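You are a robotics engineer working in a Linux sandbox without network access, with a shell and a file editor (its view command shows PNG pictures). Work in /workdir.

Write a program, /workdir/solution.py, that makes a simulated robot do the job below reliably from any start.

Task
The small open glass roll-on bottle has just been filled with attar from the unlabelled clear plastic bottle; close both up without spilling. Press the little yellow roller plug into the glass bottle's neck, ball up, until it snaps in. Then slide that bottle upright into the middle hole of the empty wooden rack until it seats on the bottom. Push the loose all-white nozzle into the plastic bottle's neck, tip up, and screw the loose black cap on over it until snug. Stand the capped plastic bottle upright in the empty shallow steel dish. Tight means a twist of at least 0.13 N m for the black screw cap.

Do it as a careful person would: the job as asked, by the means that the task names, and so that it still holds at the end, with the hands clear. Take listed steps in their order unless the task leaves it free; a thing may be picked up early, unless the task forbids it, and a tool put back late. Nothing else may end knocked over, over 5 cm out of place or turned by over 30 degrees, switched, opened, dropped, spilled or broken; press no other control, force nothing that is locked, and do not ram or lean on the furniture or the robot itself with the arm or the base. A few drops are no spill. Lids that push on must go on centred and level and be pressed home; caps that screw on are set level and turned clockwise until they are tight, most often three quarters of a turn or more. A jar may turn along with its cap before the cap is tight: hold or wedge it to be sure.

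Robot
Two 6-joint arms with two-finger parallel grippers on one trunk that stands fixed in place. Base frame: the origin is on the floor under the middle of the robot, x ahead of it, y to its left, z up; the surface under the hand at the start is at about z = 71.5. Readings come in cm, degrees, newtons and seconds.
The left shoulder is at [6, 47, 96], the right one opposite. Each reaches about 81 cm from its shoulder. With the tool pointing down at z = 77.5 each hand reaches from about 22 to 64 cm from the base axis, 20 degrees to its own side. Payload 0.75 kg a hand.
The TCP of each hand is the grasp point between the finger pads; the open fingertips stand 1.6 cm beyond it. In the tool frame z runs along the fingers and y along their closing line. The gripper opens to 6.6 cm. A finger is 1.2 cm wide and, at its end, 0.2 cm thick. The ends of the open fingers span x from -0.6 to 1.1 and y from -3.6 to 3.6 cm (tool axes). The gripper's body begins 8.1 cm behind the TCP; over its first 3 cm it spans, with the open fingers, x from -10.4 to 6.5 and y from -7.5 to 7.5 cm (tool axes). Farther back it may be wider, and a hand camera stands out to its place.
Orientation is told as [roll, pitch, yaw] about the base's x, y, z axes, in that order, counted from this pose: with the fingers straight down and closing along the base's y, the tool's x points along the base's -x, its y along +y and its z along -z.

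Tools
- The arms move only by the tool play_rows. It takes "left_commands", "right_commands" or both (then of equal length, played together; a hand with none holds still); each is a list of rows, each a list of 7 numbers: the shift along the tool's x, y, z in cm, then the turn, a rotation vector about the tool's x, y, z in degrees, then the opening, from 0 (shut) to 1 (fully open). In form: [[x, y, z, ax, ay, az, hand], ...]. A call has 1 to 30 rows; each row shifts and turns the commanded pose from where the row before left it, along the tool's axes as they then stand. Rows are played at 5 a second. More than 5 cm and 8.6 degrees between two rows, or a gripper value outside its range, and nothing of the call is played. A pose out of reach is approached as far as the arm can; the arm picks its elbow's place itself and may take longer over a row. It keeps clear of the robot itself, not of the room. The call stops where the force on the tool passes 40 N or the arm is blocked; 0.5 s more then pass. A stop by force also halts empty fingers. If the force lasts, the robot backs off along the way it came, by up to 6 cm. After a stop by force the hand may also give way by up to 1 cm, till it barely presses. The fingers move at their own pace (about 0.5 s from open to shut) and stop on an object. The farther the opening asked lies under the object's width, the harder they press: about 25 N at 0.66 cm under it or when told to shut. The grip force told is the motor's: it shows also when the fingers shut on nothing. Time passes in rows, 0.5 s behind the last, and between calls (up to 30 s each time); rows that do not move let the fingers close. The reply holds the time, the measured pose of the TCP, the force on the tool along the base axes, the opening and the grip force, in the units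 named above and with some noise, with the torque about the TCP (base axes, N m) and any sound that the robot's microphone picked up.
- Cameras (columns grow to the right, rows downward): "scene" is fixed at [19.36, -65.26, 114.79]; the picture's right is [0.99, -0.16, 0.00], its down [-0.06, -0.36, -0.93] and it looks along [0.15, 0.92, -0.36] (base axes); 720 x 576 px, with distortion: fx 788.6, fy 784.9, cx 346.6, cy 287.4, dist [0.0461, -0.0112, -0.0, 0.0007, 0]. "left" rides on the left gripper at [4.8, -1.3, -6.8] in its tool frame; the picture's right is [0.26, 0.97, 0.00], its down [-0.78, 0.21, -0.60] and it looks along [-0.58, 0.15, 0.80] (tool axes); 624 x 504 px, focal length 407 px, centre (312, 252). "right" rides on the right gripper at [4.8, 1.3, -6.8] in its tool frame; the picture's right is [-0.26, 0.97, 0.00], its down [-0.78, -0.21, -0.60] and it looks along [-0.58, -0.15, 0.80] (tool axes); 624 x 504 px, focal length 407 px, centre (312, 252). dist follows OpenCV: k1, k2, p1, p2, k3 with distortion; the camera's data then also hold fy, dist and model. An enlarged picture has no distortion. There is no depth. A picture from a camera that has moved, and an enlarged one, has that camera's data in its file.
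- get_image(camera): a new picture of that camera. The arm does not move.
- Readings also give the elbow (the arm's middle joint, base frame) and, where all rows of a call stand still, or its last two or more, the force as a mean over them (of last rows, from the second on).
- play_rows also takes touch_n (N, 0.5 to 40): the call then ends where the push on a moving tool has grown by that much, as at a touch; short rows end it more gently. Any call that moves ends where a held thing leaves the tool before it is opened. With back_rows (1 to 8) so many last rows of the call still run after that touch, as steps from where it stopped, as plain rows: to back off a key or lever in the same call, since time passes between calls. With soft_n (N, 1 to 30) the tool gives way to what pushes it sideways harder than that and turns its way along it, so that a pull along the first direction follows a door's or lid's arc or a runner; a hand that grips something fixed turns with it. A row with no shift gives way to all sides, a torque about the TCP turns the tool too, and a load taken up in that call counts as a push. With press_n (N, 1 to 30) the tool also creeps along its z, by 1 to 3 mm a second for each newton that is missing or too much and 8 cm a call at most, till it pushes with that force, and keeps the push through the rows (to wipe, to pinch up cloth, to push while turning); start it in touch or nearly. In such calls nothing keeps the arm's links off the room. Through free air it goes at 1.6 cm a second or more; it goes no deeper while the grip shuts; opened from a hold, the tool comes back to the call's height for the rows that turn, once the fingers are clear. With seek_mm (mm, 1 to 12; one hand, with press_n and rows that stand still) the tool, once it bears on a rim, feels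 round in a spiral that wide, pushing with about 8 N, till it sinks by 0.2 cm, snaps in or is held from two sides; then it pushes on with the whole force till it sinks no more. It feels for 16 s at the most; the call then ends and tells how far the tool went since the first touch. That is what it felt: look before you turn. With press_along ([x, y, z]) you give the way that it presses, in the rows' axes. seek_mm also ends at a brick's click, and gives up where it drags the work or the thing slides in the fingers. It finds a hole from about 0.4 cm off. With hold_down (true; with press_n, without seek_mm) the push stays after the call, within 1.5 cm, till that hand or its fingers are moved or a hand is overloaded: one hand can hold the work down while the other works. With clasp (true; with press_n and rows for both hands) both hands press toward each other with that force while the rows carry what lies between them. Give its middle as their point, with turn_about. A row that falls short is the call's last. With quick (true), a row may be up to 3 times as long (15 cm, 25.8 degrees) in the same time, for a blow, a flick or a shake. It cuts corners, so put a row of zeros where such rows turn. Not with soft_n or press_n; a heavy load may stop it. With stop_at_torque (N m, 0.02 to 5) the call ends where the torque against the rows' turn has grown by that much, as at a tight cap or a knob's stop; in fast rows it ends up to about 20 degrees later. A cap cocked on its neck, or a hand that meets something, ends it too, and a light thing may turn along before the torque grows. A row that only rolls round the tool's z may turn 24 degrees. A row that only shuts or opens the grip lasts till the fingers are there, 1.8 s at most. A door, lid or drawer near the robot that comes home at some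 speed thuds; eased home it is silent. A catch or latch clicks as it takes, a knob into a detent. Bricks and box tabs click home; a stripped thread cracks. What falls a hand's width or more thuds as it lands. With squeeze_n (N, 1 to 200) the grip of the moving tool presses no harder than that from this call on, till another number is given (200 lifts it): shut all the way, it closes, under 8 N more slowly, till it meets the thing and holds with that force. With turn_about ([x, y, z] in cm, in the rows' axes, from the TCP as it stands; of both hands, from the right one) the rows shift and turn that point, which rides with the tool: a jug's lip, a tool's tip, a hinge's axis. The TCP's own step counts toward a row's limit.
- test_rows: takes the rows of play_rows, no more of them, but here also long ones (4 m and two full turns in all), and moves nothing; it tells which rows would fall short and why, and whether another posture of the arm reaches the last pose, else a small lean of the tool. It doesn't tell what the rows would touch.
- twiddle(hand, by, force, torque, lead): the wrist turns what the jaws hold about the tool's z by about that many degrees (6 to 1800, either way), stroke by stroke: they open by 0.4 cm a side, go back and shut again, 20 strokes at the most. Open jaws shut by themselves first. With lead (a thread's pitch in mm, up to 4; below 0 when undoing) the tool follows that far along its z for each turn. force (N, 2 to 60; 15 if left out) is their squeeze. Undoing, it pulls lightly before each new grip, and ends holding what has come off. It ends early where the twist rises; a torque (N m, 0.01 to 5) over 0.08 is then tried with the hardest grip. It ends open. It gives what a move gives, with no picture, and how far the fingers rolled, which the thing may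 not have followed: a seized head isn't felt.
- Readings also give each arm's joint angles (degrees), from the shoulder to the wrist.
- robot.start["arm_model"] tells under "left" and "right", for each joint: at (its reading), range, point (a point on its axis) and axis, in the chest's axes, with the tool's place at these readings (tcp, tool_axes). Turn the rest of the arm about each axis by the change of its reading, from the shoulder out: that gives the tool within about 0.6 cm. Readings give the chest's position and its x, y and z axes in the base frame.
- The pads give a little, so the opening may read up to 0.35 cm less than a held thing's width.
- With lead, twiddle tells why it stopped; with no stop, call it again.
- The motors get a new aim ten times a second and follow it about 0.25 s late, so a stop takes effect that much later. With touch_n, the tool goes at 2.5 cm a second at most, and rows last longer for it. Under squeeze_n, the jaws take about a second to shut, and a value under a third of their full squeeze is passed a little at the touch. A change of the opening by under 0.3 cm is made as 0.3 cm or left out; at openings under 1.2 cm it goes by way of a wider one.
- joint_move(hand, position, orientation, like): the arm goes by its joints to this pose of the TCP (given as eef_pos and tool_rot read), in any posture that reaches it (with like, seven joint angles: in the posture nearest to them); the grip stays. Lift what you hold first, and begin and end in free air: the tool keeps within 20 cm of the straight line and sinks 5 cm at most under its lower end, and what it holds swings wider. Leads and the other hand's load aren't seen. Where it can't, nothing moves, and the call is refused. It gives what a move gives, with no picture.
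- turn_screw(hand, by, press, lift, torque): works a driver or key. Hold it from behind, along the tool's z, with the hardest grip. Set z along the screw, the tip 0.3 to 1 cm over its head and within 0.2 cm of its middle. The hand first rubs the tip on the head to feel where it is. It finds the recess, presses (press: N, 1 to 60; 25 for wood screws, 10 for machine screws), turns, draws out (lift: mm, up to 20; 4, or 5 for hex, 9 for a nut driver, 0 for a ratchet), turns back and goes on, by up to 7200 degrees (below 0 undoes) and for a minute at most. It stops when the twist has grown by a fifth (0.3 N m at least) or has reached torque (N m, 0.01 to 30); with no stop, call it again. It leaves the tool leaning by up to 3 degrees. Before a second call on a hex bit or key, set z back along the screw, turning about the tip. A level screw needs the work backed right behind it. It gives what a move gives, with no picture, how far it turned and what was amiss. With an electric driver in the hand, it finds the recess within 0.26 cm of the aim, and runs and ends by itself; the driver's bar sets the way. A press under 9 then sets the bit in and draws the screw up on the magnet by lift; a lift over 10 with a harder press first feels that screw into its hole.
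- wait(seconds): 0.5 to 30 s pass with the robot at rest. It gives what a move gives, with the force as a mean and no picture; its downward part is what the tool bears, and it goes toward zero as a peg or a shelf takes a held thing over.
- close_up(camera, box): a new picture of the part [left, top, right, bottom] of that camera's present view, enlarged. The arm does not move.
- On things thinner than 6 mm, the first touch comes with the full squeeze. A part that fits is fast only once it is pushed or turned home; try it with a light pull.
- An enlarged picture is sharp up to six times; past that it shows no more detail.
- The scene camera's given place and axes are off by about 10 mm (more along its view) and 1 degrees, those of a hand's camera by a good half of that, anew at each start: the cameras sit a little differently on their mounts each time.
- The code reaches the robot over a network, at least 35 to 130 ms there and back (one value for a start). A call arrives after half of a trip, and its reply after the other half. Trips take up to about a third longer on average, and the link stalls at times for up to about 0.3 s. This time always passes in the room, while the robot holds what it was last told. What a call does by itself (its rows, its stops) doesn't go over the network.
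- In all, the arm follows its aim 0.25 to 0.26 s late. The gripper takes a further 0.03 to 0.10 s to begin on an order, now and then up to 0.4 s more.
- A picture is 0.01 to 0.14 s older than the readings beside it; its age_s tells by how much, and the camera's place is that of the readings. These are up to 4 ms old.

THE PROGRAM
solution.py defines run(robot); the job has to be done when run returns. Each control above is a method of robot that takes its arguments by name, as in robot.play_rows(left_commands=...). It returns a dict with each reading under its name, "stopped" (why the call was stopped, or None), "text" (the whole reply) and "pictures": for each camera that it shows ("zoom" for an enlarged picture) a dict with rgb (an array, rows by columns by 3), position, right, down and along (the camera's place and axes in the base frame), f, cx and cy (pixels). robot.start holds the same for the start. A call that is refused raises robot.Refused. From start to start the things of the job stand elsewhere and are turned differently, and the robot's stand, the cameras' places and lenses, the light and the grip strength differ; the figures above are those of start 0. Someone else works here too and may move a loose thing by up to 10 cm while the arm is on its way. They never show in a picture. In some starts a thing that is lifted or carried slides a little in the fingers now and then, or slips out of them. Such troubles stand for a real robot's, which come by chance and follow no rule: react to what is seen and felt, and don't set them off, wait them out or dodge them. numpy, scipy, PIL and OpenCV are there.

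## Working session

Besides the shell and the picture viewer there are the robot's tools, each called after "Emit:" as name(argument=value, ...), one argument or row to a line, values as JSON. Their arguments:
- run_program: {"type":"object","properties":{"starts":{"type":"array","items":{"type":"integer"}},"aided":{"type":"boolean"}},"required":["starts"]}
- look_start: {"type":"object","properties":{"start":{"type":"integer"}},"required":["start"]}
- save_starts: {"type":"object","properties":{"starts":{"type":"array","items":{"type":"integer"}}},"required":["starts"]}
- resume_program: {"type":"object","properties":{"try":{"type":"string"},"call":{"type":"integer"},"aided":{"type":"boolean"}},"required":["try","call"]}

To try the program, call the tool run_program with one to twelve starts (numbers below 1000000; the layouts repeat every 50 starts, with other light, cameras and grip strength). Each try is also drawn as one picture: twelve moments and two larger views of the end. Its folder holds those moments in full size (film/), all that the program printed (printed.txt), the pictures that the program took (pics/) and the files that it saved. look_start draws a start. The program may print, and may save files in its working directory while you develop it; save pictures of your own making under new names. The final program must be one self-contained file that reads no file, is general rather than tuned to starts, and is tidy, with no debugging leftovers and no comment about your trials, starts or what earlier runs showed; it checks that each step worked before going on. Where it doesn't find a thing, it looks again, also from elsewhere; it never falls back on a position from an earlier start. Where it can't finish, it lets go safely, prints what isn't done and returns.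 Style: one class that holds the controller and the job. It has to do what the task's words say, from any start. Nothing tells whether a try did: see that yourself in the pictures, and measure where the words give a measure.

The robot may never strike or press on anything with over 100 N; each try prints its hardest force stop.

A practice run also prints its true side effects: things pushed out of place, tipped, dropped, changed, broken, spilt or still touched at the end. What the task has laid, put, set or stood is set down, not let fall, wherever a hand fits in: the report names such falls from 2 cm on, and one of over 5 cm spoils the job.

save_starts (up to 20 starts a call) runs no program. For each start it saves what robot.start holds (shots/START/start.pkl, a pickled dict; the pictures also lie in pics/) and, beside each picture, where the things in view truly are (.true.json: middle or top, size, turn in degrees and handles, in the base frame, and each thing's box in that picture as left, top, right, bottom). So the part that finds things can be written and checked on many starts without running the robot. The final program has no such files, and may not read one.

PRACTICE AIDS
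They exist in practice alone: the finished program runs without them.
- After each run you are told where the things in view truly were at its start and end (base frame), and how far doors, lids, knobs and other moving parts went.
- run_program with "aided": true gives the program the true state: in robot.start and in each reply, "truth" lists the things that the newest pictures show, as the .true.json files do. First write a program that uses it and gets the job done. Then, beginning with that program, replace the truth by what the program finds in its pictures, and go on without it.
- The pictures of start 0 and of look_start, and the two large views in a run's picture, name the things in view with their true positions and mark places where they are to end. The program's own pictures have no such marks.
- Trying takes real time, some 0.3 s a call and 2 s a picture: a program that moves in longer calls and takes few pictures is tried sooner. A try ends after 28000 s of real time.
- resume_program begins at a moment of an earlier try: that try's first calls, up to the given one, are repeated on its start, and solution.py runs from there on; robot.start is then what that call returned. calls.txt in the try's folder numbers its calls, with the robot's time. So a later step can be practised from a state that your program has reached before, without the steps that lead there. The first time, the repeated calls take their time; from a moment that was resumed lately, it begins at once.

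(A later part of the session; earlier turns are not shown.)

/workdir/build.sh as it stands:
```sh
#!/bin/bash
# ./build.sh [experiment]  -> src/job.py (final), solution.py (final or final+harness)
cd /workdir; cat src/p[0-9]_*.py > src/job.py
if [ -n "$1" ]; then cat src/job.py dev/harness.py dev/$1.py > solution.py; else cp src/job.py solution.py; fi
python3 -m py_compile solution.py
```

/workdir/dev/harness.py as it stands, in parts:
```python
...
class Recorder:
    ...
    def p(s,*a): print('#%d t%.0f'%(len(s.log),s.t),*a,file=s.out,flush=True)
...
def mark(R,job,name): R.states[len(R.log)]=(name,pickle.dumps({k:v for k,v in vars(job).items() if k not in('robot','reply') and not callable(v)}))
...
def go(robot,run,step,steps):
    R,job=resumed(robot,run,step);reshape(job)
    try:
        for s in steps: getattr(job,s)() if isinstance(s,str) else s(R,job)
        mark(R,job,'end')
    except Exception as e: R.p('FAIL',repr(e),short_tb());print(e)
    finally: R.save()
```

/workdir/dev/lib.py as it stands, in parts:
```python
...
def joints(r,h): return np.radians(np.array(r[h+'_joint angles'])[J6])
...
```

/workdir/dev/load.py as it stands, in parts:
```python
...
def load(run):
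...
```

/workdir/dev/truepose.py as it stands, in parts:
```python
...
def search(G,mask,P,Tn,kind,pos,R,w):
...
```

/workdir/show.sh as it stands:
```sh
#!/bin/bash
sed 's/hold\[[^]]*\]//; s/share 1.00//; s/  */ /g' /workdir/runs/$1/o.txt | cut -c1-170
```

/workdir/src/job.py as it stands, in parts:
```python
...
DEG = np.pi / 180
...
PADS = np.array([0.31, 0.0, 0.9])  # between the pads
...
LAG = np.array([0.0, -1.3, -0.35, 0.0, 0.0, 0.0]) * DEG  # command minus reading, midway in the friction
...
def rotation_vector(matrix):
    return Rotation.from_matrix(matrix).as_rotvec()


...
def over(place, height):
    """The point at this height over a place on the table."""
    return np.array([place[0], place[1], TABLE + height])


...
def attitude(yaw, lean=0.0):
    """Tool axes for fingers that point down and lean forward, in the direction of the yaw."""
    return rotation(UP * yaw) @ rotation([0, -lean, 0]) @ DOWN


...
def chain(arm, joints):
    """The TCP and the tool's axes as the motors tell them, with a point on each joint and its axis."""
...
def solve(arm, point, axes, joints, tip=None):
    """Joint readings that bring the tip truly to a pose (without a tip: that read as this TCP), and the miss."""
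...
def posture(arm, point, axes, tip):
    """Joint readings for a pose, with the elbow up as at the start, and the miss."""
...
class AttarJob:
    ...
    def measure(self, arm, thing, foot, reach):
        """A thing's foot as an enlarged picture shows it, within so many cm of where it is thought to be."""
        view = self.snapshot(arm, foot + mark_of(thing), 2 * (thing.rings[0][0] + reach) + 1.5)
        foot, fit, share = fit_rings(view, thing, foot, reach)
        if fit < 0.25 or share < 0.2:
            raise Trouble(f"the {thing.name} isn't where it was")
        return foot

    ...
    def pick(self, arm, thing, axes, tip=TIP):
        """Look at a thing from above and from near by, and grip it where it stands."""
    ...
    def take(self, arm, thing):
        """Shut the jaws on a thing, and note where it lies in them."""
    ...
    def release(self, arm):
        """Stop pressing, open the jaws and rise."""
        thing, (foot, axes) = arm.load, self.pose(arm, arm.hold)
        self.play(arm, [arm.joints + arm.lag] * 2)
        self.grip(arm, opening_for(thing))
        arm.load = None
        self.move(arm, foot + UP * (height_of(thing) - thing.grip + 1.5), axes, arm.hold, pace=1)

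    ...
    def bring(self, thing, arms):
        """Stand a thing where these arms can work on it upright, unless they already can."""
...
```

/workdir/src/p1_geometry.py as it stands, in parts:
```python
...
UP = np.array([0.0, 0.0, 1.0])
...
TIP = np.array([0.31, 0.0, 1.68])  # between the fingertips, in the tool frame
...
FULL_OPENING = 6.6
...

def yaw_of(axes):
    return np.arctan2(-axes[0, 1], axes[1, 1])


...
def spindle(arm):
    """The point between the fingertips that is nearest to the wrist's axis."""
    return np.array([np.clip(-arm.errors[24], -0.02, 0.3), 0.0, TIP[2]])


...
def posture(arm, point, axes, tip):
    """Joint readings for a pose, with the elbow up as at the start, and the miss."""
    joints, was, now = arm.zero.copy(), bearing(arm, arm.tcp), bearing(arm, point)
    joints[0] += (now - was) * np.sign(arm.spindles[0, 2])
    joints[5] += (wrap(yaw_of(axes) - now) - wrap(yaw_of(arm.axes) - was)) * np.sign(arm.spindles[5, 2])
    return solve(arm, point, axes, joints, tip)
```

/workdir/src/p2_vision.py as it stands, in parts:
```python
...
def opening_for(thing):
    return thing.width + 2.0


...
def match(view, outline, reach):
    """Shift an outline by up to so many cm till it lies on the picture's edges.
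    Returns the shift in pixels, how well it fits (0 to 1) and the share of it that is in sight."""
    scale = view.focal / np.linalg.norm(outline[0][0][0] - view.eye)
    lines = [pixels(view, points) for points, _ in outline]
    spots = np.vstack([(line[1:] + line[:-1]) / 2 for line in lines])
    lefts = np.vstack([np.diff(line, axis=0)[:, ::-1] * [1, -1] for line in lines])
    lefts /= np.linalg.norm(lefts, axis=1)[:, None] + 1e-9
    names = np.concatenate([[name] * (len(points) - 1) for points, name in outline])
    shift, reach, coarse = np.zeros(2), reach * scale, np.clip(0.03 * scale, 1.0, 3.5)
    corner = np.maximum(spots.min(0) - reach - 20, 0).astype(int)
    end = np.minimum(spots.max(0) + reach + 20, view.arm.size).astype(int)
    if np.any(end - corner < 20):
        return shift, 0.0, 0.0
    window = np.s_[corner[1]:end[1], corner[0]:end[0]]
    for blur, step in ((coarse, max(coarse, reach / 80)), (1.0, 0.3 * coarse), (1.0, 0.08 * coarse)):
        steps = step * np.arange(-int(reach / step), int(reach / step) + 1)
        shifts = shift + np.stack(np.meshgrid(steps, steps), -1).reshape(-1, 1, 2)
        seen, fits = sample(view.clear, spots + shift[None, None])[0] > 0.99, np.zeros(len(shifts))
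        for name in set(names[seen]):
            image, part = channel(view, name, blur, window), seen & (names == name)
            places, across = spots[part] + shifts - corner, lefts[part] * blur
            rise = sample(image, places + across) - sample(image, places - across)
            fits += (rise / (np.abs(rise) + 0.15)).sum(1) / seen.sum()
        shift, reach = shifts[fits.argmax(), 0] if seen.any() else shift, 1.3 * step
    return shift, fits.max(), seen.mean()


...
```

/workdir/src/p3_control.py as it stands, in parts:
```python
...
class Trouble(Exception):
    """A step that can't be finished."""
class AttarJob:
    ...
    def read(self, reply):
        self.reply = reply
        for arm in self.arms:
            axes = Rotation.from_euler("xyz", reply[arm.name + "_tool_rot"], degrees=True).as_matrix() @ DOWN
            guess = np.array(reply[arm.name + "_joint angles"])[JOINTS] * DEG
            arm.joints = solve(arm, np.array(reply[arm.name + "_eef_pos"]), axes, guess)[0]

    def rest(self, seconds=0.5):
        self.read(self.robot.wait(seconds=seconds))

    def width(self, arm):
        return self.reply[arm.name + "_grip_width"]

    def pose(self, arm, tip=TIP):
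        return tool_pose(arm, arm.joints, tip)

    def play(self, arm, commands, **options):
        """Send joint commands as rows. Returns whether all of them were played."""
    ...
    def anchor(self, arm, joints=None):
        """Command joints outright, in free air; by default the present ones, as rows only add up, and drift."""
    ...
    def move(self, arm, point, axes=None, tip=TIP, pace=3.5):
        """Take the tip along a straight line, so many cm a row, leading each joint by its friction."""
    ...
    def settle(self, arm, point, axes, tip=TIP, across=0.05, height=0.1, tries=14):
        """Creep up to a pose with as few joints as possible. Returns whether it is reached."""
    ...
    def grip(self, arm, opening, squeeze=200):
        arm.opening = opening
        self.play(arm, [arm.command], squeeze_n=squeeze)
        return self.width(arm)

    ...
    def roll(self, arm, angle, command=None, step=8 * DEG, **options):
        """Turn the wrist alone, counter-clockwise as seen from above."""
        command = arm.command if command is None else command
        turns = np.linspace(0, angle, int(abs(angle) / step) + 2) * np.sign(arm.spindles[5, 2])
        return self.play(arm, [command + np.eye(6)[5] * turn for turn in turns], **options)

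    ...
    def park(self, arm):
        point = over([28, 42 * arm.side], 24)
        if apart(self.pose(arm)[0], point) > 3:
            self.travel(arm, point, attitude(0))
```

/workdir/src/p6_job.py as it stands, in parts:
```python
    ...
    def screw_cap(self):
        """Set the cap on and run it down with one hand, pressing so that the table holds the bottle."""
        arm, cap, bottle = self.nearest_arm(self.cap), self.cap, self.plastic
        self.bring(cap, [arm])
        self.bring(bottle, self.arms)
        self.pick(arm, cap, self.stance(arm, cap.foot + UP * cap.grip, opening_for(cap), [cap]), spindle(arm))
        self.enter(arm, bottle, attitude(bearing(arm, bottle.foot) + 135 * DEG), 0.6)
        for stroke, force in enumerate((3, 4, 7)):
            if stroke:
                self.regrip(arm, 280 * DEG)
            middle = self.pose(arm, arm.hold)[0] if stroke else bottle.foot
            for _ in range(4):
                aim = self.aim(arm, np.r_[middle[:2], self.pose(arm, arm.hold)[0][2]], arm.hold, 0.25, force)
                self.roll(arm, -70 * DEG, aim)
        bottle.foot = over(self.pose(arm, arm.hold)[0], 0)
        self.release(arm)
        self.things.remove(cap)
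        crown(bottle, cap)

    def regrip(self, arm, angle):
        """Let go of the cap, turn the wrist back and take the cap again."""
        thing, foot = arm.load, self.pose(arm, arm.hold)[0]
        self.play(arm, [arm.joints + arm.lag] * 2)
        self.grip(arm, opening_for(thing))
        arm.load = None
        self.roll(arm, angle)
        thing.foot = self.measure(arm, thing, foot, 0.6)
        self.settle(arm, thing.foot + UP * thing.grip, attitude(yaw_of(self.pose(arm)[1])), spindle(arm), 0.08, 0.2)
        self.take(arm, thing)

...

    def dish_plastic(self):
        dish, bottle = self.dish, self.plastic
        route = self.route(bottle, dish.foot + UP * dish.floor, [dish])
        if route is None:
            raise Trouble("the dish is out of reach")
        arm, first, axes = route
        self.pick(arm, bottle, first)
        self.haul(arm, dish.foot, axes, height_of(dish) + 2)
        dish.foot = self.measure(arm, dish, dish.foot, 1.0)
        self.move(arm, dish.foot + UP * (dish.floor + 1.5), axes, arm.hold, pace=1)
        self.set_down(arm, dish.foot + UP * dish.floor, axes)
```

Emit:
resume_program(
  try="030_start2",
  call=197,
  aided=true,
)

```text
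start 2: the program ran to its end; ended at 537 s after 184 calls; force stops 0; side effects: none; picture: runs/033_start2/film.png
truly, at the start (base frame, cm): roller plug middle [38.0, 11.0, 72.3], turned -90.0 degrees; roll-on bottle middle [31.4, 4.3, 74.8], turned -174.0 degrees; third rack hole top [48.0, 11.0, 72.3], turned -90.0 degrees; plain plastic bottle middle [28.3, -2.3, 76.1], turned 171.0 degrees; steel drip dish middle [44.1, -6.0, 72.4], turned 89.0 degrees; black screw cap middle [33.0, -11.0, 72.8], turned -90.0 degrees; white nozzle middle [33.0, 15.0, 72.6], turned -90.0 degrees; tester card middle [53.0, -14.0, 71.5], turned -95.0 degrees; small glass beaker middle [54.0, -28.0, 74.4], turned -90.0 degrees; bottle rack middle [48.0, 11.0, 73.0], turned -90.0 degrees; small steel funnel middle [64.0, -23.5, 73.5], turned -90.0 degrees
truly, at the end (base frame, cm): roller plug middle [47.9, 11.0, 78.9], turned -159.0 degrees; roll-on bottle middle [47.9, 11.0, 75.6], turned 128.0 degrees; third rack hole top [48.1, 10.9, 72.3], turned -90.0 degrees; plain plastic bottle middle [28.3, -2.2, 76.1], turned 153.0 degrees; steel drip dish middle [44.1, -6.0, 72.4], turned 89.0 degrees; black screw cap middle [28.3, -2.2, 80.9], turned -38.0 degrees; white nozzle middle [28.3, -2.2, 80.7], turned -126.0 degrees; bottle rack middle [48.1, 10.9, 73.0], turned -90.0 degrees; tester card middle [53.0, -14.0, 71.5], turned -95.0 degrees; felt pen middle [51.4, 26.1, 71.9], turned 8.0 degrees; small glass beaker middle [54.0, -28.0, 74.4], turned -90.0 degrees; syringe plunger middle [58.4, 25.3, 72.4], slid to -0.0 (shut 0.0, open 5.8); syringe middle [58.6, 27.2, 72.4], turned -96.0 degrees; small steel funnel middle [64.0, -23.5, 73.5],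 turned -90.0 degrees
truly, parts that move: kitchen scale tare button slides from 0 (shut) to 2 (open) mm: -0 at the start, -0 to -0 on the way, -0 at the end; atomiser button slides from 0 (shut) to 6 (open) mm: -0 at the start, -0 to -0 on the way, -0 at the end; syringe plunger slides from 0 (shut) to 58 (open) mm: -0 at the start, -0 to -0 on the way, -0 at the end
the plastic bottle isn't where it was
```

```bash
cd /workdir && ./show.sh $(ls runs | tail -1)
```

```text
#197 t0 screw_cap
#197 t0 pick right cap yaw53/lean0 [-0.02 0. 1.68]
#205 t263 measure cap [ 32.46 -11.36 71.5 ] moved [0.03 0.02 0. ] fit 0.59 cap[33.0, -11.0, 72.8]/0
#208 t266 measure cap [ 32.43 -11.33 71.5 ] moved [-0.03 0.03 0. ] fit 0.52 cap[33.0, -11.0, 72.8]/0
#212 t270 /settle True [ 32.21 -11.63 73.2 ] w4.41 F[9.0, 12.1, -8.5] Mz0.04
#221 t278 /settle True [ 32.23 -11.62 72.63] w4.41 F[2.0, 3.0, -5.8] Mz0.02
#223 t279 measure cap [ 32.44 -11.36 71.5 ] moved [ 0. -0.03 0. ] fit 0.50 cap[33.0, -11.0, 72.8]/0
#225 t282 /take [ 32.43 -11.36 71.5 ] cap[33.0, -10.9, 72.8]/0 w2.41 F[1.3, 2.1, -0.2] Mz-0.02
#225 t282 enter right plastic bottle yaw-161/lean0 0.60
#225 t282 haul right [25.81 -3.34 71.5 ] yaw-161/lean0 12.72
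#229 t291 measure plastic bottle [27.83 -2.99 71.5 ] moved [-0.06 -0.36 0. ] fit 0.50 plas[28.3, -2.8, 76.1]/0
#232 t293 measure plastic bottle [27.84 -3. 71.5 ] moved [ 0.01 -0.01 0. ] fit 0.44 plas[28.3, -2.8, 76.1]/0
#236 t298 /settle True [27.86 -2.96 81.12] cap[28.2, -2.7, 82.5]/0 w2.41 F[2.0, 5.8, 4.8] Mz0.00
#237 t301 play twist_in [27.91 -3.03 80.46] cap[28.2, -2.8, 81.8]/1 w2.41 F[0.7, 1.1, 4.9] Mz-0.09
#238 t304 play twist_in [27.78 -3.05 79.88] cap[28.1, -2.8, 81.3]/1 w2.41 F[-0.6, -0.3, 4.0] Mz-0.01
#239 t306 play roll [27.79 -3.15 79.81] cap[28.2, -2.7, 81.2]/2 w2.41 F[1.0, -1.4, 11.8] Mz-0.01
#240 t309 play roll [27.64 -3.02 79.75] cap[28.1, -2.6, 81.1]/1 w2.41 F[3.1, 5.8, 13.1] Mz0.09
#241 t312 play roll [27.63 -2.79 79.66] cap[28.1, -2.5, 81.1]/1 w2.41 F[-4.2, -6.6, 9.7] Mz0.00
#242 t314 play roll [27.71 -2.75 79.62] cap[28.1, -2.6, 81.0]/1 w2.41 F[-4.8, -8.1, 10.9] Mz0.07
#243 t316 play regrip [27.72 -2.74 79.65] cap[28.1, -2.6, 81.0]/1 w2.41 F[-3.5, -7.2, 0.0] Mz0.03
#246 t325 play roll [28.04 -2.81 80.76] w4.41 F[-1.6, -4.0, -2.4] Mz-0.08
#248 t326 measure cap [27.75 -2.76 79.62] moved [ 0.04 -0.01 0. ] fit 0.75 cap[28.2, -2.6, 81.0]/0
#250 t328 /settle True [28.1 -2.71 80.78] w4.41 F[-6.0, -12.8, 0.4] Mz-0.01
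#252 t330 /take [27.79 -2.87 79.62] cap[28.2, -2.6, 81.0]/0 w2.46 F[2.8, 5.0, 4.4] Mz-0.01
#253 t333 play roll [27.73 -2.9 79.57] cap[28.2, -2.6, 81.0]/0 w2.46 F[-2.6, -6.9, 11.6] Mz0.02
#254 t336 play roll [27.75 -2.9 79.51] cap[28.2, -2.7, 80.9]/1 w2.46 F[1.3, -1.0, 13.8] Mz0.02
#255 t339 play roll [27.72 -2.81 79.47] cap[28.1, -2.5, 80.8]/0 w2.46 F[1.4, 3.9, 14.8] Mz0.11
#256 t341 play roll [27.83 -2.85 79.46] cap[28.2, -2.5, 80.8]/0 w2.46 F[1.7, 2.3, 14.6] Mz0.14
#257 t342 play regrip [27.85 -2.85 79.49] cap[28.2, -2.5, 80.9]/0 w2.46 F[5.6, 12.0, 3.6] Mz-0.01
#260 t352 play roll [28.1 -2.8 80.5] w4.47 F[-0.9, 1.0, -1.6] Mz-0.01
#262 t353 measure cap [27.78 -2.68 79.46] moved [-0.06 0.16 0. ] fit 0.68 cap[28.2, -2.5, 80.9]/0
#263 t354 /settle True [28.07 -2.52 80.5 ] w4.47 F[1.0, 4.9, 0.7] Mz0.02
#265 t357 /take [27.74 -2.59 79.46] cap[28.2, -2.3, 80.9]/1 w2.52 F[-3.5, -5.1, -0.8] Mz-0.02
#266 t360 play roll [27.67 -2.74 79.34] cap[28.2, -2.5, 80.8]/0 w2.52 F[0.6, 0.2, 16.6] Mz0.08
#267 t362 play roll [27.93 -2.85 79.32] cap[28.4, -2.6, 80.8]/0 w2.52 F[7.1, 8.6, 20.1] Mz0.12
#268 t365 play roll [27.99 -2.82 79.31] cap[28.4, -2.6, 80.8]/0 w2.52 F[2.4, 1.5, 19.4] Mz0.16
#269 t368 play roll [27.96 -2.66 79.29] cap[28.4, -2.4, 80.8]/0 w2.52 F[-0.9, -3.2, 16.9] Mz0.12
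#270 t369 play release [27.98 -2.69 79.33] cap[28.3, -2.4, 80.9]/0 w2.52 F[-1.2, -2.0, 0.7] Mz0.03
#272 t371 /release [27.67 -2.58 82.91] w4.41 F[-1.3, -2.8, -10.2] Mz0.03
#272 t371 tighten_cap
#272 t371 pick right plastic bottle yaw4/lean0 [-0.02 0. 1.68]
#278 t378 measure plastic bottle [27.83 -2.66 71.5 ] moved [-0.13 -0. 0. ] fit 0.68 plas[28.3, -2.4, 76.1]/0
#281 t380 measure plastic bottle [27.8 -2.65 71.5 ] moved [-0.03 0.01 0. ] fit 0.72 plas[28.3, -2.4, 76.1]/0
#282 t382 /settle True [27.51 -2.65 81.49] w4.41 F[2.7, 4.6, 6.1] Mz-0.02
#287 t386 /settle True [27.44 -2.63 80.54] w4.41 F[8.0, 17.9, -5.1] Mz0.01
#289 t387 measure plastic bottle [27.85 -2.64 71.5 ] moved [0.05 0.01 0. ] fit 0.72 plas[28.3, -2.4, 76.1]/0
#291 t390 /take [27.84 -2.53 71.5 ] plas[28.3, -2.3, 76.2]/1 w2.49 F[2.1, 4.2, -0.3] Mz0.02
#294 t396 TEXT None left hand out of reach, approached as far as the arm can: row 2 (row 2: the arm would meet the robot's body; short by 0.3 cm and 0.0 degrees)
#295 t396 TEXT None left hand out of reach, approached as far as the arm can: row 1 (row 1: the arm would meet the robot's body; short by 0.9 cm and 1.0 degrees)
#296 t397 TEXT None left hand out of reach, approached as far as the arm can: row 1 (row 1: the arm would meet the robot's body; short by 3.8 cm and 0.0 degrees)
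#297 t398 TEXT None left hand out of reach, approached as far as the arm can: row 1 (row 1: the arm would meet the robot's body; short by 3.7 cm and 0.0 degrees)
#298 t399 TEXT None left hand out of reach, approached as far as the arm can: row 1 (row 1: the arm would meet the robot's body; short by 3.8 cm and 0.0 degrees)
#299 t400 TEXT None left hand out of reach, approached as far as the arm can: row 1 (row 1: the arm would meet the robot's body; short by 3.9 cm and 0.0 degrees)
#300 t401 TEXT None left hand out of reach, approached as far as the arm can: row 1 (row 1: the arm would meet the robot's body; short by 3.6 cm and 0.0 degrees)
#301 t402 TEXT None left hand out of reach, approached as far as the arm can: row 1 (row 1: the arm would meet the robot's body; short by 3.8 cm and 0.0 degrees)
#302 t402 TEXT None left hand out of reach, approached as far as the arm can: row 1 (row 1: the arm would meet the robot's body; short by 3.7 cm and 0.0 degrees)
#303 t403 TEXT None left hand out of reach, approached as far as the arm can: row 1 (row 1: the arm would meet the robot's body; short by 3.7 cm and 0.0 degrees)
#304 t404 TEXT None left hand out of reach, approached as far as the arm can: row 1 (row 1: the arm would meet the robot's body; short by 3.6 cm and 0.0 degrees)
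#305 t405 TEXT None left hand out of reach, approached as far as the arm can: row 1 (row 1: the arm would meet the robot's body; short by 3.7 cm and 0.0 degrees)
#306 t406 TEXT None left hand out of reach, approached as far as the arm can: row 1 (row 1: the arm would meet the robot's body; short by 3.8 cm and 0.0 degrees)
#307 t407 TEXT None left hand out of reach, approached as far as the arm can: row 1 (row 1: the arm would meet the robot's body; short by 3.8 cm and 0.0 degrees)
#308 t408 TEXT None left hand out of reach, approached as far as the arm can: row 1 (row 1: the arm would meet the robot's body; short by 3.6 cm and 0.0 degrees)
#309 t408 TEXT None left hand out of reach, approached as far as the arm can: row 1 (row 1: the arm would meet the robot's body; short by 3.8 cm and 0.0 degrees)
#309 t408 /settle False [25.03 3.85 84.99] w6.61 F[-0.4, 3.4, 4.9] Mz-0.01
#312 t422 play roll [27.51 -2.49 71.43] plas[27.9, -2.3, 76.1]/1 w2.49 F[1.1, 2.7, 5.8] Mz0.03
#313 t423 play regrip [27.52 -2.5 71.45] plas[27.9, -2.3, 76.1]/1 w2.49 F[-1.2, -3.7, -2.9] Mz-0.06
#315 t427 play roll [27.11 -2.51 80.48] w4.47 F[-3.1, -4.7, -3.0] Mz-0.03
#317 t428 measure plastic bottle [27.37 -2.6 71.43] moved [-0.14 -0.11 0. ] fit 0.66 plas[27.8, -2.3, 76.1]/0
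#317 t428 /settle True [27.06 -2.57 80.54] w4.47 F[-5.5, -10.8, -2.9] Mz-0.01
#319 t431 /take [27.36 -2.47 71.43] plas[27.8, -2.3, 76.1]/1 w2.49 F[-1.5, -3.1, 0.1] Mz-0.02
#320 t439 play roll [27.28 -2.08 71.36] plas[27.7, -1.9, 76.1]/1 w2.49 F[-1.2, 0.0, 6.4] Mz0.10
#321 t440 play regrip [27.3 -2.06 71.39] plas[27.7, -1.9, 76.1]/1 w2.49 F[-0.4, -0.7, 0.0] Mz0.04
#323 t444 play roll [26.98 -2.25 80.51] w4.49 F[3.2, 7.5, -1.1] Mz-0.03
#325 t445 measure plastic bottle [27.22 -2.22 71.36] moved [-0.06 -0.14 0. ] fit 0.40 plas[27.6, -1.9, 76.1]/0
#326 t446 /settle True [26.92 -2.23 80.49] w4.49 F[-0.2, 0.3, 3.9] Mz-0.03
#328 t448 /take [27.21 -2.11 71.36] plas[27.6, -1.9, 76.1]/0 w2.44 F[-2.1, -5.6, 3.6] Mz0.05
#329 t455 play roll [27.48 -2.09 71.35] plas[27.8, -1.9, 76.1]/0 w2.44 F[3.0, 4.8, 14.8] Mz0.18
#330 t456 play regrip [27.55 -1.97 71.36] plas[27.8, -1.8, 76.1]/0 w2.44 F[3.8, 8.6, 3.8] Mz0.05
#332 t460 play roll [27.12 -2.2 80.52] w4.44 F[2.1, 2.2, -2.2] Mz0.00
#334 t461 measure plastic bottle [27.46 -2.11 71.35] moved [-0.03 -0.01 0. ] fit 0.34 plas[27.8, -1.8, 76.1]/0
#334 t461 /settle True [27.1 -2.19 80.55] w4.44 F[0.4, 2.0, -0.7] Mz-0.04
#336 t464 /take [27.46 -2.12 71.35] plas[27.8, -1.9, 76.1]/1 w2.52 F[1.7, 4.8, 0.9] Mz-0.07
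#337 t471 play roll [27.92 -2.23 71.28] plas[28.2, -2.1, 76.1]/0 w2.52 F[4.0, 1.9, 12.1] Mz0.04
#338 t472 play regrip [27.96 -2.24 71.32] plas[28.2, -2.1, 76.1]/1 w2.52 F[7.5, 16.9, 3.6] Mz0.08
#340 t475 play roll [27.4 -2.44 80.41] w4.41 F[2.5, 6.7, -1.4] Mz0.01
#342 t476 measure plastic bottle [27.93 -2.36 71.28] moved [ 0.01 -0.13 0. ] fit 0.33 plas[28.3, -2.1, 76.1]/0
#346 t480 /settle True [27.62 -2.34 80.34] w4.41 F[1.1, 0.1, -1.3] Mz0.05
#348 t482 /take [27.93 -2.3 71.28] plas[28.2, -2.2, 76.1]/0 w2.41 F[1.1, 0.9, 2.4] Mz0.00
#349 t491 play roll [27.79 -2.25 71.28] plas[28.1, -2.0, 76.1]/1 w2.41 F[2.5, 7.3, 10.4] Mz0.07
#350 t492 play regrip [27.83 -2.23 71.29] plas[28.1, -2.0, 76.1]/1 w2.41 F[3.1, 6.8, 0.9] Mz-0.03
#352 t495 play roll [27.32 -2.33 80.36] w4.41 F[0.8, 2.3, -1.8] Mz0.01
#354 t496 measure plastic bottle [27.81 -2.3 71.28] moved [ 0.02 -0.05 0. ] fit 0.31 plas[28.1, -2.0, 76.1]/0
#355 t497 /settle True [27.42 -2.36 80.33] w4.41 F[0.3, 0.9, -0.8] Mz-0.04
#357 t500 /take [27.81 -2.3 71.28] plas[28.2, -2.1, 76.1]/1 w2.49 F[2.3, 3.1, -0.8] Mz0.02
#358 t509 play roll [27.97 -2.41 71.2 ] plas[28.3, -2.2, 76.1]/0 w2.49 F[0.8, 0.1, 10.2] Mz0.07
#359 t510 play regrip [27.98 -2.4 71.22] plas[28.3, -2.2, 76.1]/0 w2.49 F[1.6, 4.9, 0.6] Mz0.02
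#361 t513 play roll [27.66 -2.56 80.35] w4.41 F[2.0, 4.1, -1.4] Mz-0.03
#363 t514 measure plastic bottle [27.99 -2.56 71.2 ] moved [ 0.02 -0.15 0. ] fit 0.25 plas[28.3, -2.2, 76.1]/0
#363 t514 /settle True [27.62 -2.54 80.37] w4.41 F[3.5, 7.3, -1.4] Mz-0.08
#365 t517 /take [27.99 -2.52 71.2 ] plas[28.3, -2.2, 76.1]/1 w2.44 F[2.7, 5.3, 0.3] Mz-0.02
#366 t518 play release [27.93 -2.52 71.2 ] plas[28.3, -2.2, 76.1]/1 w2.44 F[5.5, 12.3, -0.1] Mz0.08
#368 t521 /release [27.52 -2.73 82.99] w4.44 F[-1.4, -3.0, -10.2] Mz0.04
#370 t523 TEXT None left hand out of reach, approached as far as the arm can: row 1 (row 1: the arm would meet the robot's body; short by 1.0 cm and 1.0 degrees)
#372 t528 dish_plastic
#372 t528 pick right plastic bottle yaw64/lean0
#378 t534 measure plastic bottle [27.9 -2.34 71.2 ] moved [-0.09 0.22 0. ] fit 0.30 plas[28.3, -2.2, 76.1]/0
#381 t537 measure plastic bottle [27.98 -2.29 71.2 ] moved [0.08 0.05 0. ] fit 0.24 plas[28.3, -2.2, 76.1]/0
#381 t537 FAIL Trouble("the plastic bottle isn't where it was") measure:758 < pick:834 < dish_plastic:1038 < go:1134
```

```bash
cd /workdir && cat > dev/x_b.py <<'E'
def probe(R,job,arm,point,axes,tip):
    q=solve(arm,point,axes,arm.joints,tip)[0]+LAG;p,A=chain(arm,arm.command)[:2];g,G=chain(arm,q)[:2]
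    r=R._r.test_rows(**{arm.name+'_commands':[np.r_[A.T@(g-p),rotation_vector(A.T@G)/DEG,1].tolist()]});return r['text'],q
def exp(R,job):
    h=job.left;job.park(job.right);job.grip(h,6.6)
    axes=attitude(-90*DEG,78*DEG);q=posture(h,over([32,16],16),axes,PADS)[0];R.p('q',q/DEG,job.anchor(h,q),h.joints/DEG)
    t,q=probe(R,job,h,over([32,5],5.7),axes,PADS);R.p(t)
    import re
    for yaw in (-70,-80,-90,-100):
        for y in (-12,-4,4,12):
            out=[]
            for x in (22,24,26,28,30,33):
                t,q=probe(R,job,h,over([x,y],5.7),attitude(yaw*DEG,78*DEG),PADS);m=re.search(r'short by ([\d.]+)',t)
                out.append(('B' if 'body' in t else 'R')+m.group(1) if m else 'ok')
            R.p(yaw,y,out,q/DEG)
def run(robot): go(robot,'033_start2','tighten_cap',[exp])
E
./build.sh x_b
```

```text
(no output)
```

Emit:
resume_program(
  try="033_start2",
  call=272,
  aided=true,
)

```text
start 2: the program ran to its end; ended at 395 s after 102 calls; force stops 0; side effects: none; picture: runs/034_start2/film.png
truly, at the start (base frame, cm): roller plug middle [38.0, 11.0, 72.3], turned -90.0 degrees; roll-on bottle middle [31.4, 4.3, 74.8], turned -174.0 degrees; third rack hole top [48.0, 11.0, 72.3], turned -90.0 degrees; plain plastic bottle middle [28.3, -2.3, 76.1], turned 171.0 degrees; steel drip dish middle [44.1, -6.0, 72.4], turned 89.0 degrees; black screw cap middle [33.0, -11.0, 72.8], turned -90.0 degrees; white nozzle middle [33.0, 15.0, 72.6], turned -90.0 degrees; tester card middle [53.0, -14.0, 71.5], turned -95.0 degrees; small glass beaker middle [54.0, -28.0, 74.4], turned -90.0 degrees; bottle rack middle [48.0, 11.0, 73.0], turned -90.0 degrees; small steel funnel middle [64.0, -23.5, 73.5], turned -90.0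 degrees
truly, at the end (base frame, cm): roll-on bottle middle [47.9, 11.0, 75.6], turned 128.0 degrees; third rack hole top [48.1, 10.9, 72.3], turned -90.0 degrees; plain plastic bottle middle [28.3, -2.4, 76.1], turned 134.0 degrees; steel drip dish middle [44.1, -6.0, 72.4], turned 89.0 degrees; black screw cap middle [28.3, -2.4, 80.9], turned -57.0 degrees; white nozzle middle [28.3, -2.4, 80.7], turned -145.0 degrees; bottle rack middle [48.1, 10.9, 73.0], turned -90.0 degrees; felt pen middle [51.4, 26.1, 71.9], turned 8.0 degrees; tester card middle [31.0, -50.0, 71.5], turned -90.0 degrees; syringe plunger middle [58.4, 25.3, 72.4], slid to -0.0 (shut 0.0, open 5.8); sponge middle [56.0, -39.5, 72.8]; small glass beaker middle [54.0, -28.0, 74.4], turned -90.0 degrees; kitchen scale tare button middle [49.9, -61.0, 73.4], slid to -0.0 (shut 0.0, open 0.2); tester card middle [53.0, -14.0, 71.5], turned -95.0 degrees; kitchen scale middle [58.5, -55.5, 72.4], turned -90.0 degrees
truly, parts that move: kitchen scale tare button slides from 0 (shut) to 2 (open) mm: -0 at the start, -0 to -0 on the way, -0 at the end; atomiser button slides from 0 (shut) to 6 (open) mm: -0 at the start, -0 to -0 on the way, -0 at the end; syringe plunger slides from 0 (shut) to 58 (open) mm: -0 at the start, -0 to -0 on the way, -0 at the end
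```

```bash
cd /workdir && ./show.sh $(ls runs | tail -1); ls runs/$(ls runs | tail -1)/film
```

```text
#277 t381 q [ 22.08 25.81 134.96 106.18 72.22 -161.28] True [ 21.95 24.72 134.32 105.79 72.15 -160.94]
#277 t381 every row is in reach
#277 t381 -70 -12 ['B14.2', 'B11.6', 'B7.0', 'R2.3', 'ok', 'ok'] [ 62.86 56.5 89.03 169.45 46.35 -174.9 ]
#277 t381 -70 -4 ['B11.0', 'B8.9', 'B5.9', 'R2.3', 'ok', 'ok'] [ 57.41 50.59 107.15 164.61 58.78 -175. ]
#277 t381 -70 4 ['R10.8', 'R9.2', 'R7.7', 'R6.3', 'R4.0', 'ok'] [ 49.59 47.33 121.62 157.74 70.03 -176.62]
#277 t381 -70 12 ['R9.6', 'R8.4', 'R7.3', 'R6.3', 'R5.5', 'R4.2'] [ 38.06 46.42 132.84 147.28 79.58 -180.54]
#277 t381 -80 -12 ['B12.5', 'B8.5', 'B2.4', 'ok', 'ok', 'ok'] [ 58.5 57.43 86.52 149.71 47.5 -163.73]
#277 t381 -80 -4 ['B9.7', 'B6.6', 'B1.9', 'ok', 'ok', 'ok'] [ 52.42 51.44 104.24 146.99 59.06 -168.06]
#277 t381 -80 4 ['R8.4', 'R6.8', 'R4.2', 'R1.1', 'ok', 'ok'] [ 44. 47.96 118.07 140.86 68.96 -172.34]
#277 t381 -80 12 ['R8.7', 'R7.5', 'R6.2', 'R5.0', 'R3.9', 'R1.3'] [ 32.22 46.54 128.45 130.76 76.56 -177.48]
#277 t381 -90 -12 ['B9.3', 'B3.9', 'ok', 'ok', 'ok', 'ok'] [ 54.64 59.37 81.42 130.92 50.13 -152.49]
#277 t381 -90 -4 ['B7.2', 'B2.9', 'ok', 'ok', 'ok', 'ok'] [ 48.23 53.01 99.21 129.98 60.24 -160.21]
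#277 t381 -90 4 ['B5.3', 'B1.8', 'ok', 'ok', 'ok', 'ok'] [ 39.65 49.14 112.72 124.73 68.66 -166.43]
#277 t381 -90 12 ['R7.5', 'R5.8', 'R4.4', 'R2.9', 'ok', 'ok'] [ 28.21 47.17 122.58 115.41 74.85 -172.17]
#277 t381 -100 -12 ['B5.6', 'ok', 'ok', 'ok', 'ok', 'ok'] [ 51.51 62.47 73.62 113.98 54.58 -141.52]
#277 t381 -100 -4 ['B4.2', 'ok', 'ok', 'ok', 'ok', 'ok'] [ 45.02 55.39 92.18 114.23 62.98 -151.8 ]
#277 t381 -100 4 ['B3.2', 'ok', 'ok', 'ok', 'ok', 'ok'] [ 36.61 50.98 105.8 109.83 70. -159.47]
#277 t381 -100 12 ['R5.1', 'R3.4', 'ok', 'ok', 'ok', 'ok'] [ 25.83 48.48 115.54 101.51 75.26 -165.7 ]
00_251s.png
01_265s.png
02_279s.png
03_279s.png
04_295s.png
05_312s.png
06_328s.png
07_350s.png
08_369s.png
09_369s.png
10_388s.png
11_395s.png
```

```bash
cd /workdir
python3 - <<'E'
p='src/p1_geometry.py';s=open(p).read()
s=s.replace('''    """Joint readings for a pose, with the elbow up as at the start, and the miss."""
''','''    """Joint readings for a pose, with the elbow up as at the start and the wrist bent as the fingers point."""
''')
s=s.replace('''    return solve(arm, point, axes, joints, tip)
''','''    joints[4] *= 1 if axes[2, 2] < -0.5 else -0.7
    return solve(arm, point, axes, joints, tip)[0]
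''')
open(p,'w').write(s)
p='src/p2_vision.py';s=open(p).read()
s=s.replace("""    window = np.s_[corner[1]:end[1], corner[0]:end[0]]
""","""    window, best = np.s_[corner[1]:end[1], corner[0]:end[0]], 0.0
""")
s=s.replace("""        shift, reach = shifts[fits.argmax(), 0] if seen.any() else shift, 1.3 * step
    return shift, fits.max(), seen.mean()""","""        shift, reach, best = shifts[fits.argmax(), 0] if seen.any() else shift, 1.3 * step, max(best, fits.max())
    return shift, best, seen.mean()""")
open(p,'w').write(s)
p='src/p6_job.py';s=open(p).read()
a=s.index("    def regrip(self");b=s.index("    def dish_plastic(self")
s=s[:a]+'''    def regrip(self, arm, angle, level):
        """Let go of the cap, turn the wrist back and take the cap again."""
        thing, foot = arm.load, over(self.pose(arm, arm.hold)[0], level)
        self.play(arm, [arm.joints + arm.lag] * 2)
        self.grip(arm, opening_for(thing))
        arm.load = None
        self.roll(arm, angle)
        thing.foot = self.measure(arm, thing, foot, 0.6)
        self.settle(arm, thing.foot + UP * thing.grip, attitude(yaw_of(self.pose(arm)[1])), spindle(arm), 0.08, 0.2)
        self.take(arm, thing)

    def steady(self, bottle):
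        """Hold a bottle's body from the side with the left hand."""
        arm, (body, back, axes) = self.left, side_grip(bottle.foot)
        self.grip(arm, FULL_OPENING)
        if not self.anchor(arm, posture(arm, over([30, 22], 22), axes, PADS)):
            raise Trouble("the left hand can't turn sideways")
        self.move(arm, body + 9 * back + 4 * UP, axes, PADS, pace=2)
        self.move(arm, body + 6 * back + 0.5 * UP, axes, PADS, pace=1)
        self.move(arm, body, axes, PADS, pace=1)
        self.settle(arm, body, axes, PADS, 0.15, 0.2)
        self.grip(arm, 0.0, squeeze=12)
        self.rest(1)

    def stand_off(self):
        """Open the left hand, draw it back from the bottle and turn it upright again."""
        arm, (point, axes) = self.left, self.pose(self.left, PADS)
        back = side_grip(point)[1]
        self.grip(arm, FULL_OPENING)
        self.move(arm, point + 7 * back + UP, axes, PADS, pace=1)
        self.move(arm, over([30, 22], 22), axes, PADS, pace=2)
        self.anchor(arm, posture(arm, over([28, 42], 24), attitude(0), TIP))

    def tighten_cap(self):
        """Hold the bottle with the left hand while the right one turns the cap tight."""
        arm, bottle = self.right, self.plastic
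        self.bring(bottle, self.arms)
        self.pick(arm, bottle, attitude(25 * DEG), spindle(arm))
        self.steady(bottle)
        for _ in range(6):
            aim = self.aim(arm, self.pose(arm, arm.hold)[0], arm.hold, 0.1)
            if not self.roll(arm, -57 * DEG, aim, 2 * DEG, stop_at_torque=0.2):
                break
            self.regrip(arm, 57 * DEG, 0)
        self.stand_off()
        self.release(arm)

'''+s[b:]
s=s.replace("""        for stroke, force in enumerate((3, 4, 7)):
            if stroke:
                self.regrip(arm, 280 * DEG)
""","""        for stroke, force in enumerate((3, 5)):
            if stroke:
                self.regrip(arm, 280 * DEG, cap.seat + 0.15)
""")
open(p,'w').write(s)
p='src/p1_geometry.py';s=open(p).read()
s=s.replace('''def yaw_of(axes):''','''def side_grip(foot):
    """For the left hand round the plastic bottle: the place of its pads, its way back, and its axes."""
    return over(foot, 5.7), attitude(-95 * DEG)[:, 0], attitude(-95 * DEG, 78 * DEG)


def yaw_of(axes):''')
open(p,'w').write(s)
E
cat > dev/x_b.py <<'E'
def exp(R,job):
    arm,bottle=job.right,job.plastic
    def tt(s):
        c,b=R.T['black screw cap'],R.T['plain plastic bottle'];R.p(s,'cap',c['centre'],c['turn'] if 'turn' in c else c,'bottle',b['centre'],b.get('turn'),b['tilt'],'yaw %.1f'%(yaw_of(job.pose(arm)[1])/DEG),'M',job.reply['right_moment'],job.reply['left_moment'],'wL',job.width(job.left),job.reply['left_gripper_force'],job.reply['left_wrist_force'],job.pose(job.left,PADS)[0])
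    job.pick(arm, bottle, attitude(25 * DEG), spindle(arm));tt('picked')
    job.steady(bottle);tt('steady');R.p(job.left.joints/DEG)
    R.get_image(camera='scene');R.get_image(camera='left');R.get_image(camera='right');mark(R,job,'held')
    for T in (.1,.2,.3,.4):
        aim = job.aim(arm, job.pose(arm, arm.hold)[0], arm.hold, 0.1)
        job.roll(arm, -57 * DEG, aim, 2 * DEG, stop_at_torque=T);R.p(job.reply['stopped']);tt('T%.2f'%T)
        job.regrip(arm,25*DEG-yaw_of(job.pose(arm)[1]),0);tt('regripped')
    job.stand_off();tt('off');job.release(arm)
def run(robot): go(robot,'033_start2','tighten_cap',[exp,'dish_plastic'])
E
./build.sh x_b; python3 -c "
import pickle;D=pickle.load(open('runs/033_start2/log.pkl','rb'));print(D['log'][-1][2]['truth'][0])"
```

```text
{'name': 'roller plug', 'centre': [47.9, 11.0, 78.9], 'size': [1.2, 1.2, 1.6], 'yaw': -159.0, 'tilt': 0, 'foot_top_z': [78.1, 79.7]}
```

Emit:
resume_program(
  try="033_start2",
  call=272,
  aided=true,
)

```text
start 2: the program ran to its end; ended at 518 s after 116 calls; force stops 0; side effects: none; picture: runs/035_start2/film.png
truly, at the start (base frame, cm): roller plug middle [38.0, 11.0, 72.3], turned -90.0 degrees; roll-on bottle middle [31.4, 4.3, 74.8], turned -174.0 degrees; third rack hole top [48.0, 11.0, 72.3], turned -90.0 degrees; plain plastic bottle middle [28.3, -2.3, 76.1], turned 171.0 degrees; steel drip dish middle [44.1, -6.0, 72.4], turned 89.0 degrees; black screw cap middle [33.0, -11.0, 72.8], turned -90.0 degrees; white nozzle middle [33.0, 15.0, 72.6], turned -90.0 degrees; tester card middle [53.0, -14.0, 71.5], turned -95.0 degrees; small glass beaker middle [54.0, -28.0, 74.4], turned -90.0 degrees; bottle rack middle [48.0, 11.0, 73.0], turned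 -90.0 degrees; small steel funnel middle [64.0, -23.5, 73.5], turned -90.0 degrees
truly, at the end (base frame, cm): roller plug middle [47.9, 11.0, 78.9], turned -159.0 degrees; roll-on bottle middle [47.9, 11.0, 75.6], turned 128.0 degrees; third rack hole top [48.1, 10.9, 72.3], turned -90.0 degrees; plain plastic bottle middle [44.1, -5.8, 76.5], turned -54.0 degrees; steel drip dish middle [44.1, -6.0, 72.4], turned 89.0 degrees; black screw cap middle [44.1, -5.8, 81.2], turned 105.0 degrees; white nozzle middle [44.1, -5.8, 81.1], turned 27.0 degrees; tester card middle [53.0, -14.0, 71.5], turned -95.0 degrees; bottle rack middle [48.1, 10.9, 73.0], turned -90.0 degrees; small glass beaker middle [54.0, -28.0, 74.4], turned -90.0 degrees; small steel funnel middle [64.0, -23.5, 73.5], turned -90.0 degrees; felt pen middle [51.4, 26.1, 71.9], turned 8.0 degrees; syringe plunger middle [58.4, 25.3, 72.4], slid to -0.0 (shut 0.0, open 5.8); sponge middle [56.0, -39.5, 72.8]; rose water atomiser middle [74.0, -29.0, 75.8], turned -90.0 degrees
truly, parts that move: syringe plunger slides from 0 (shut) to 58 (open) mm: -0 at the start, -0 to -0 on the way, -0 at the end
```

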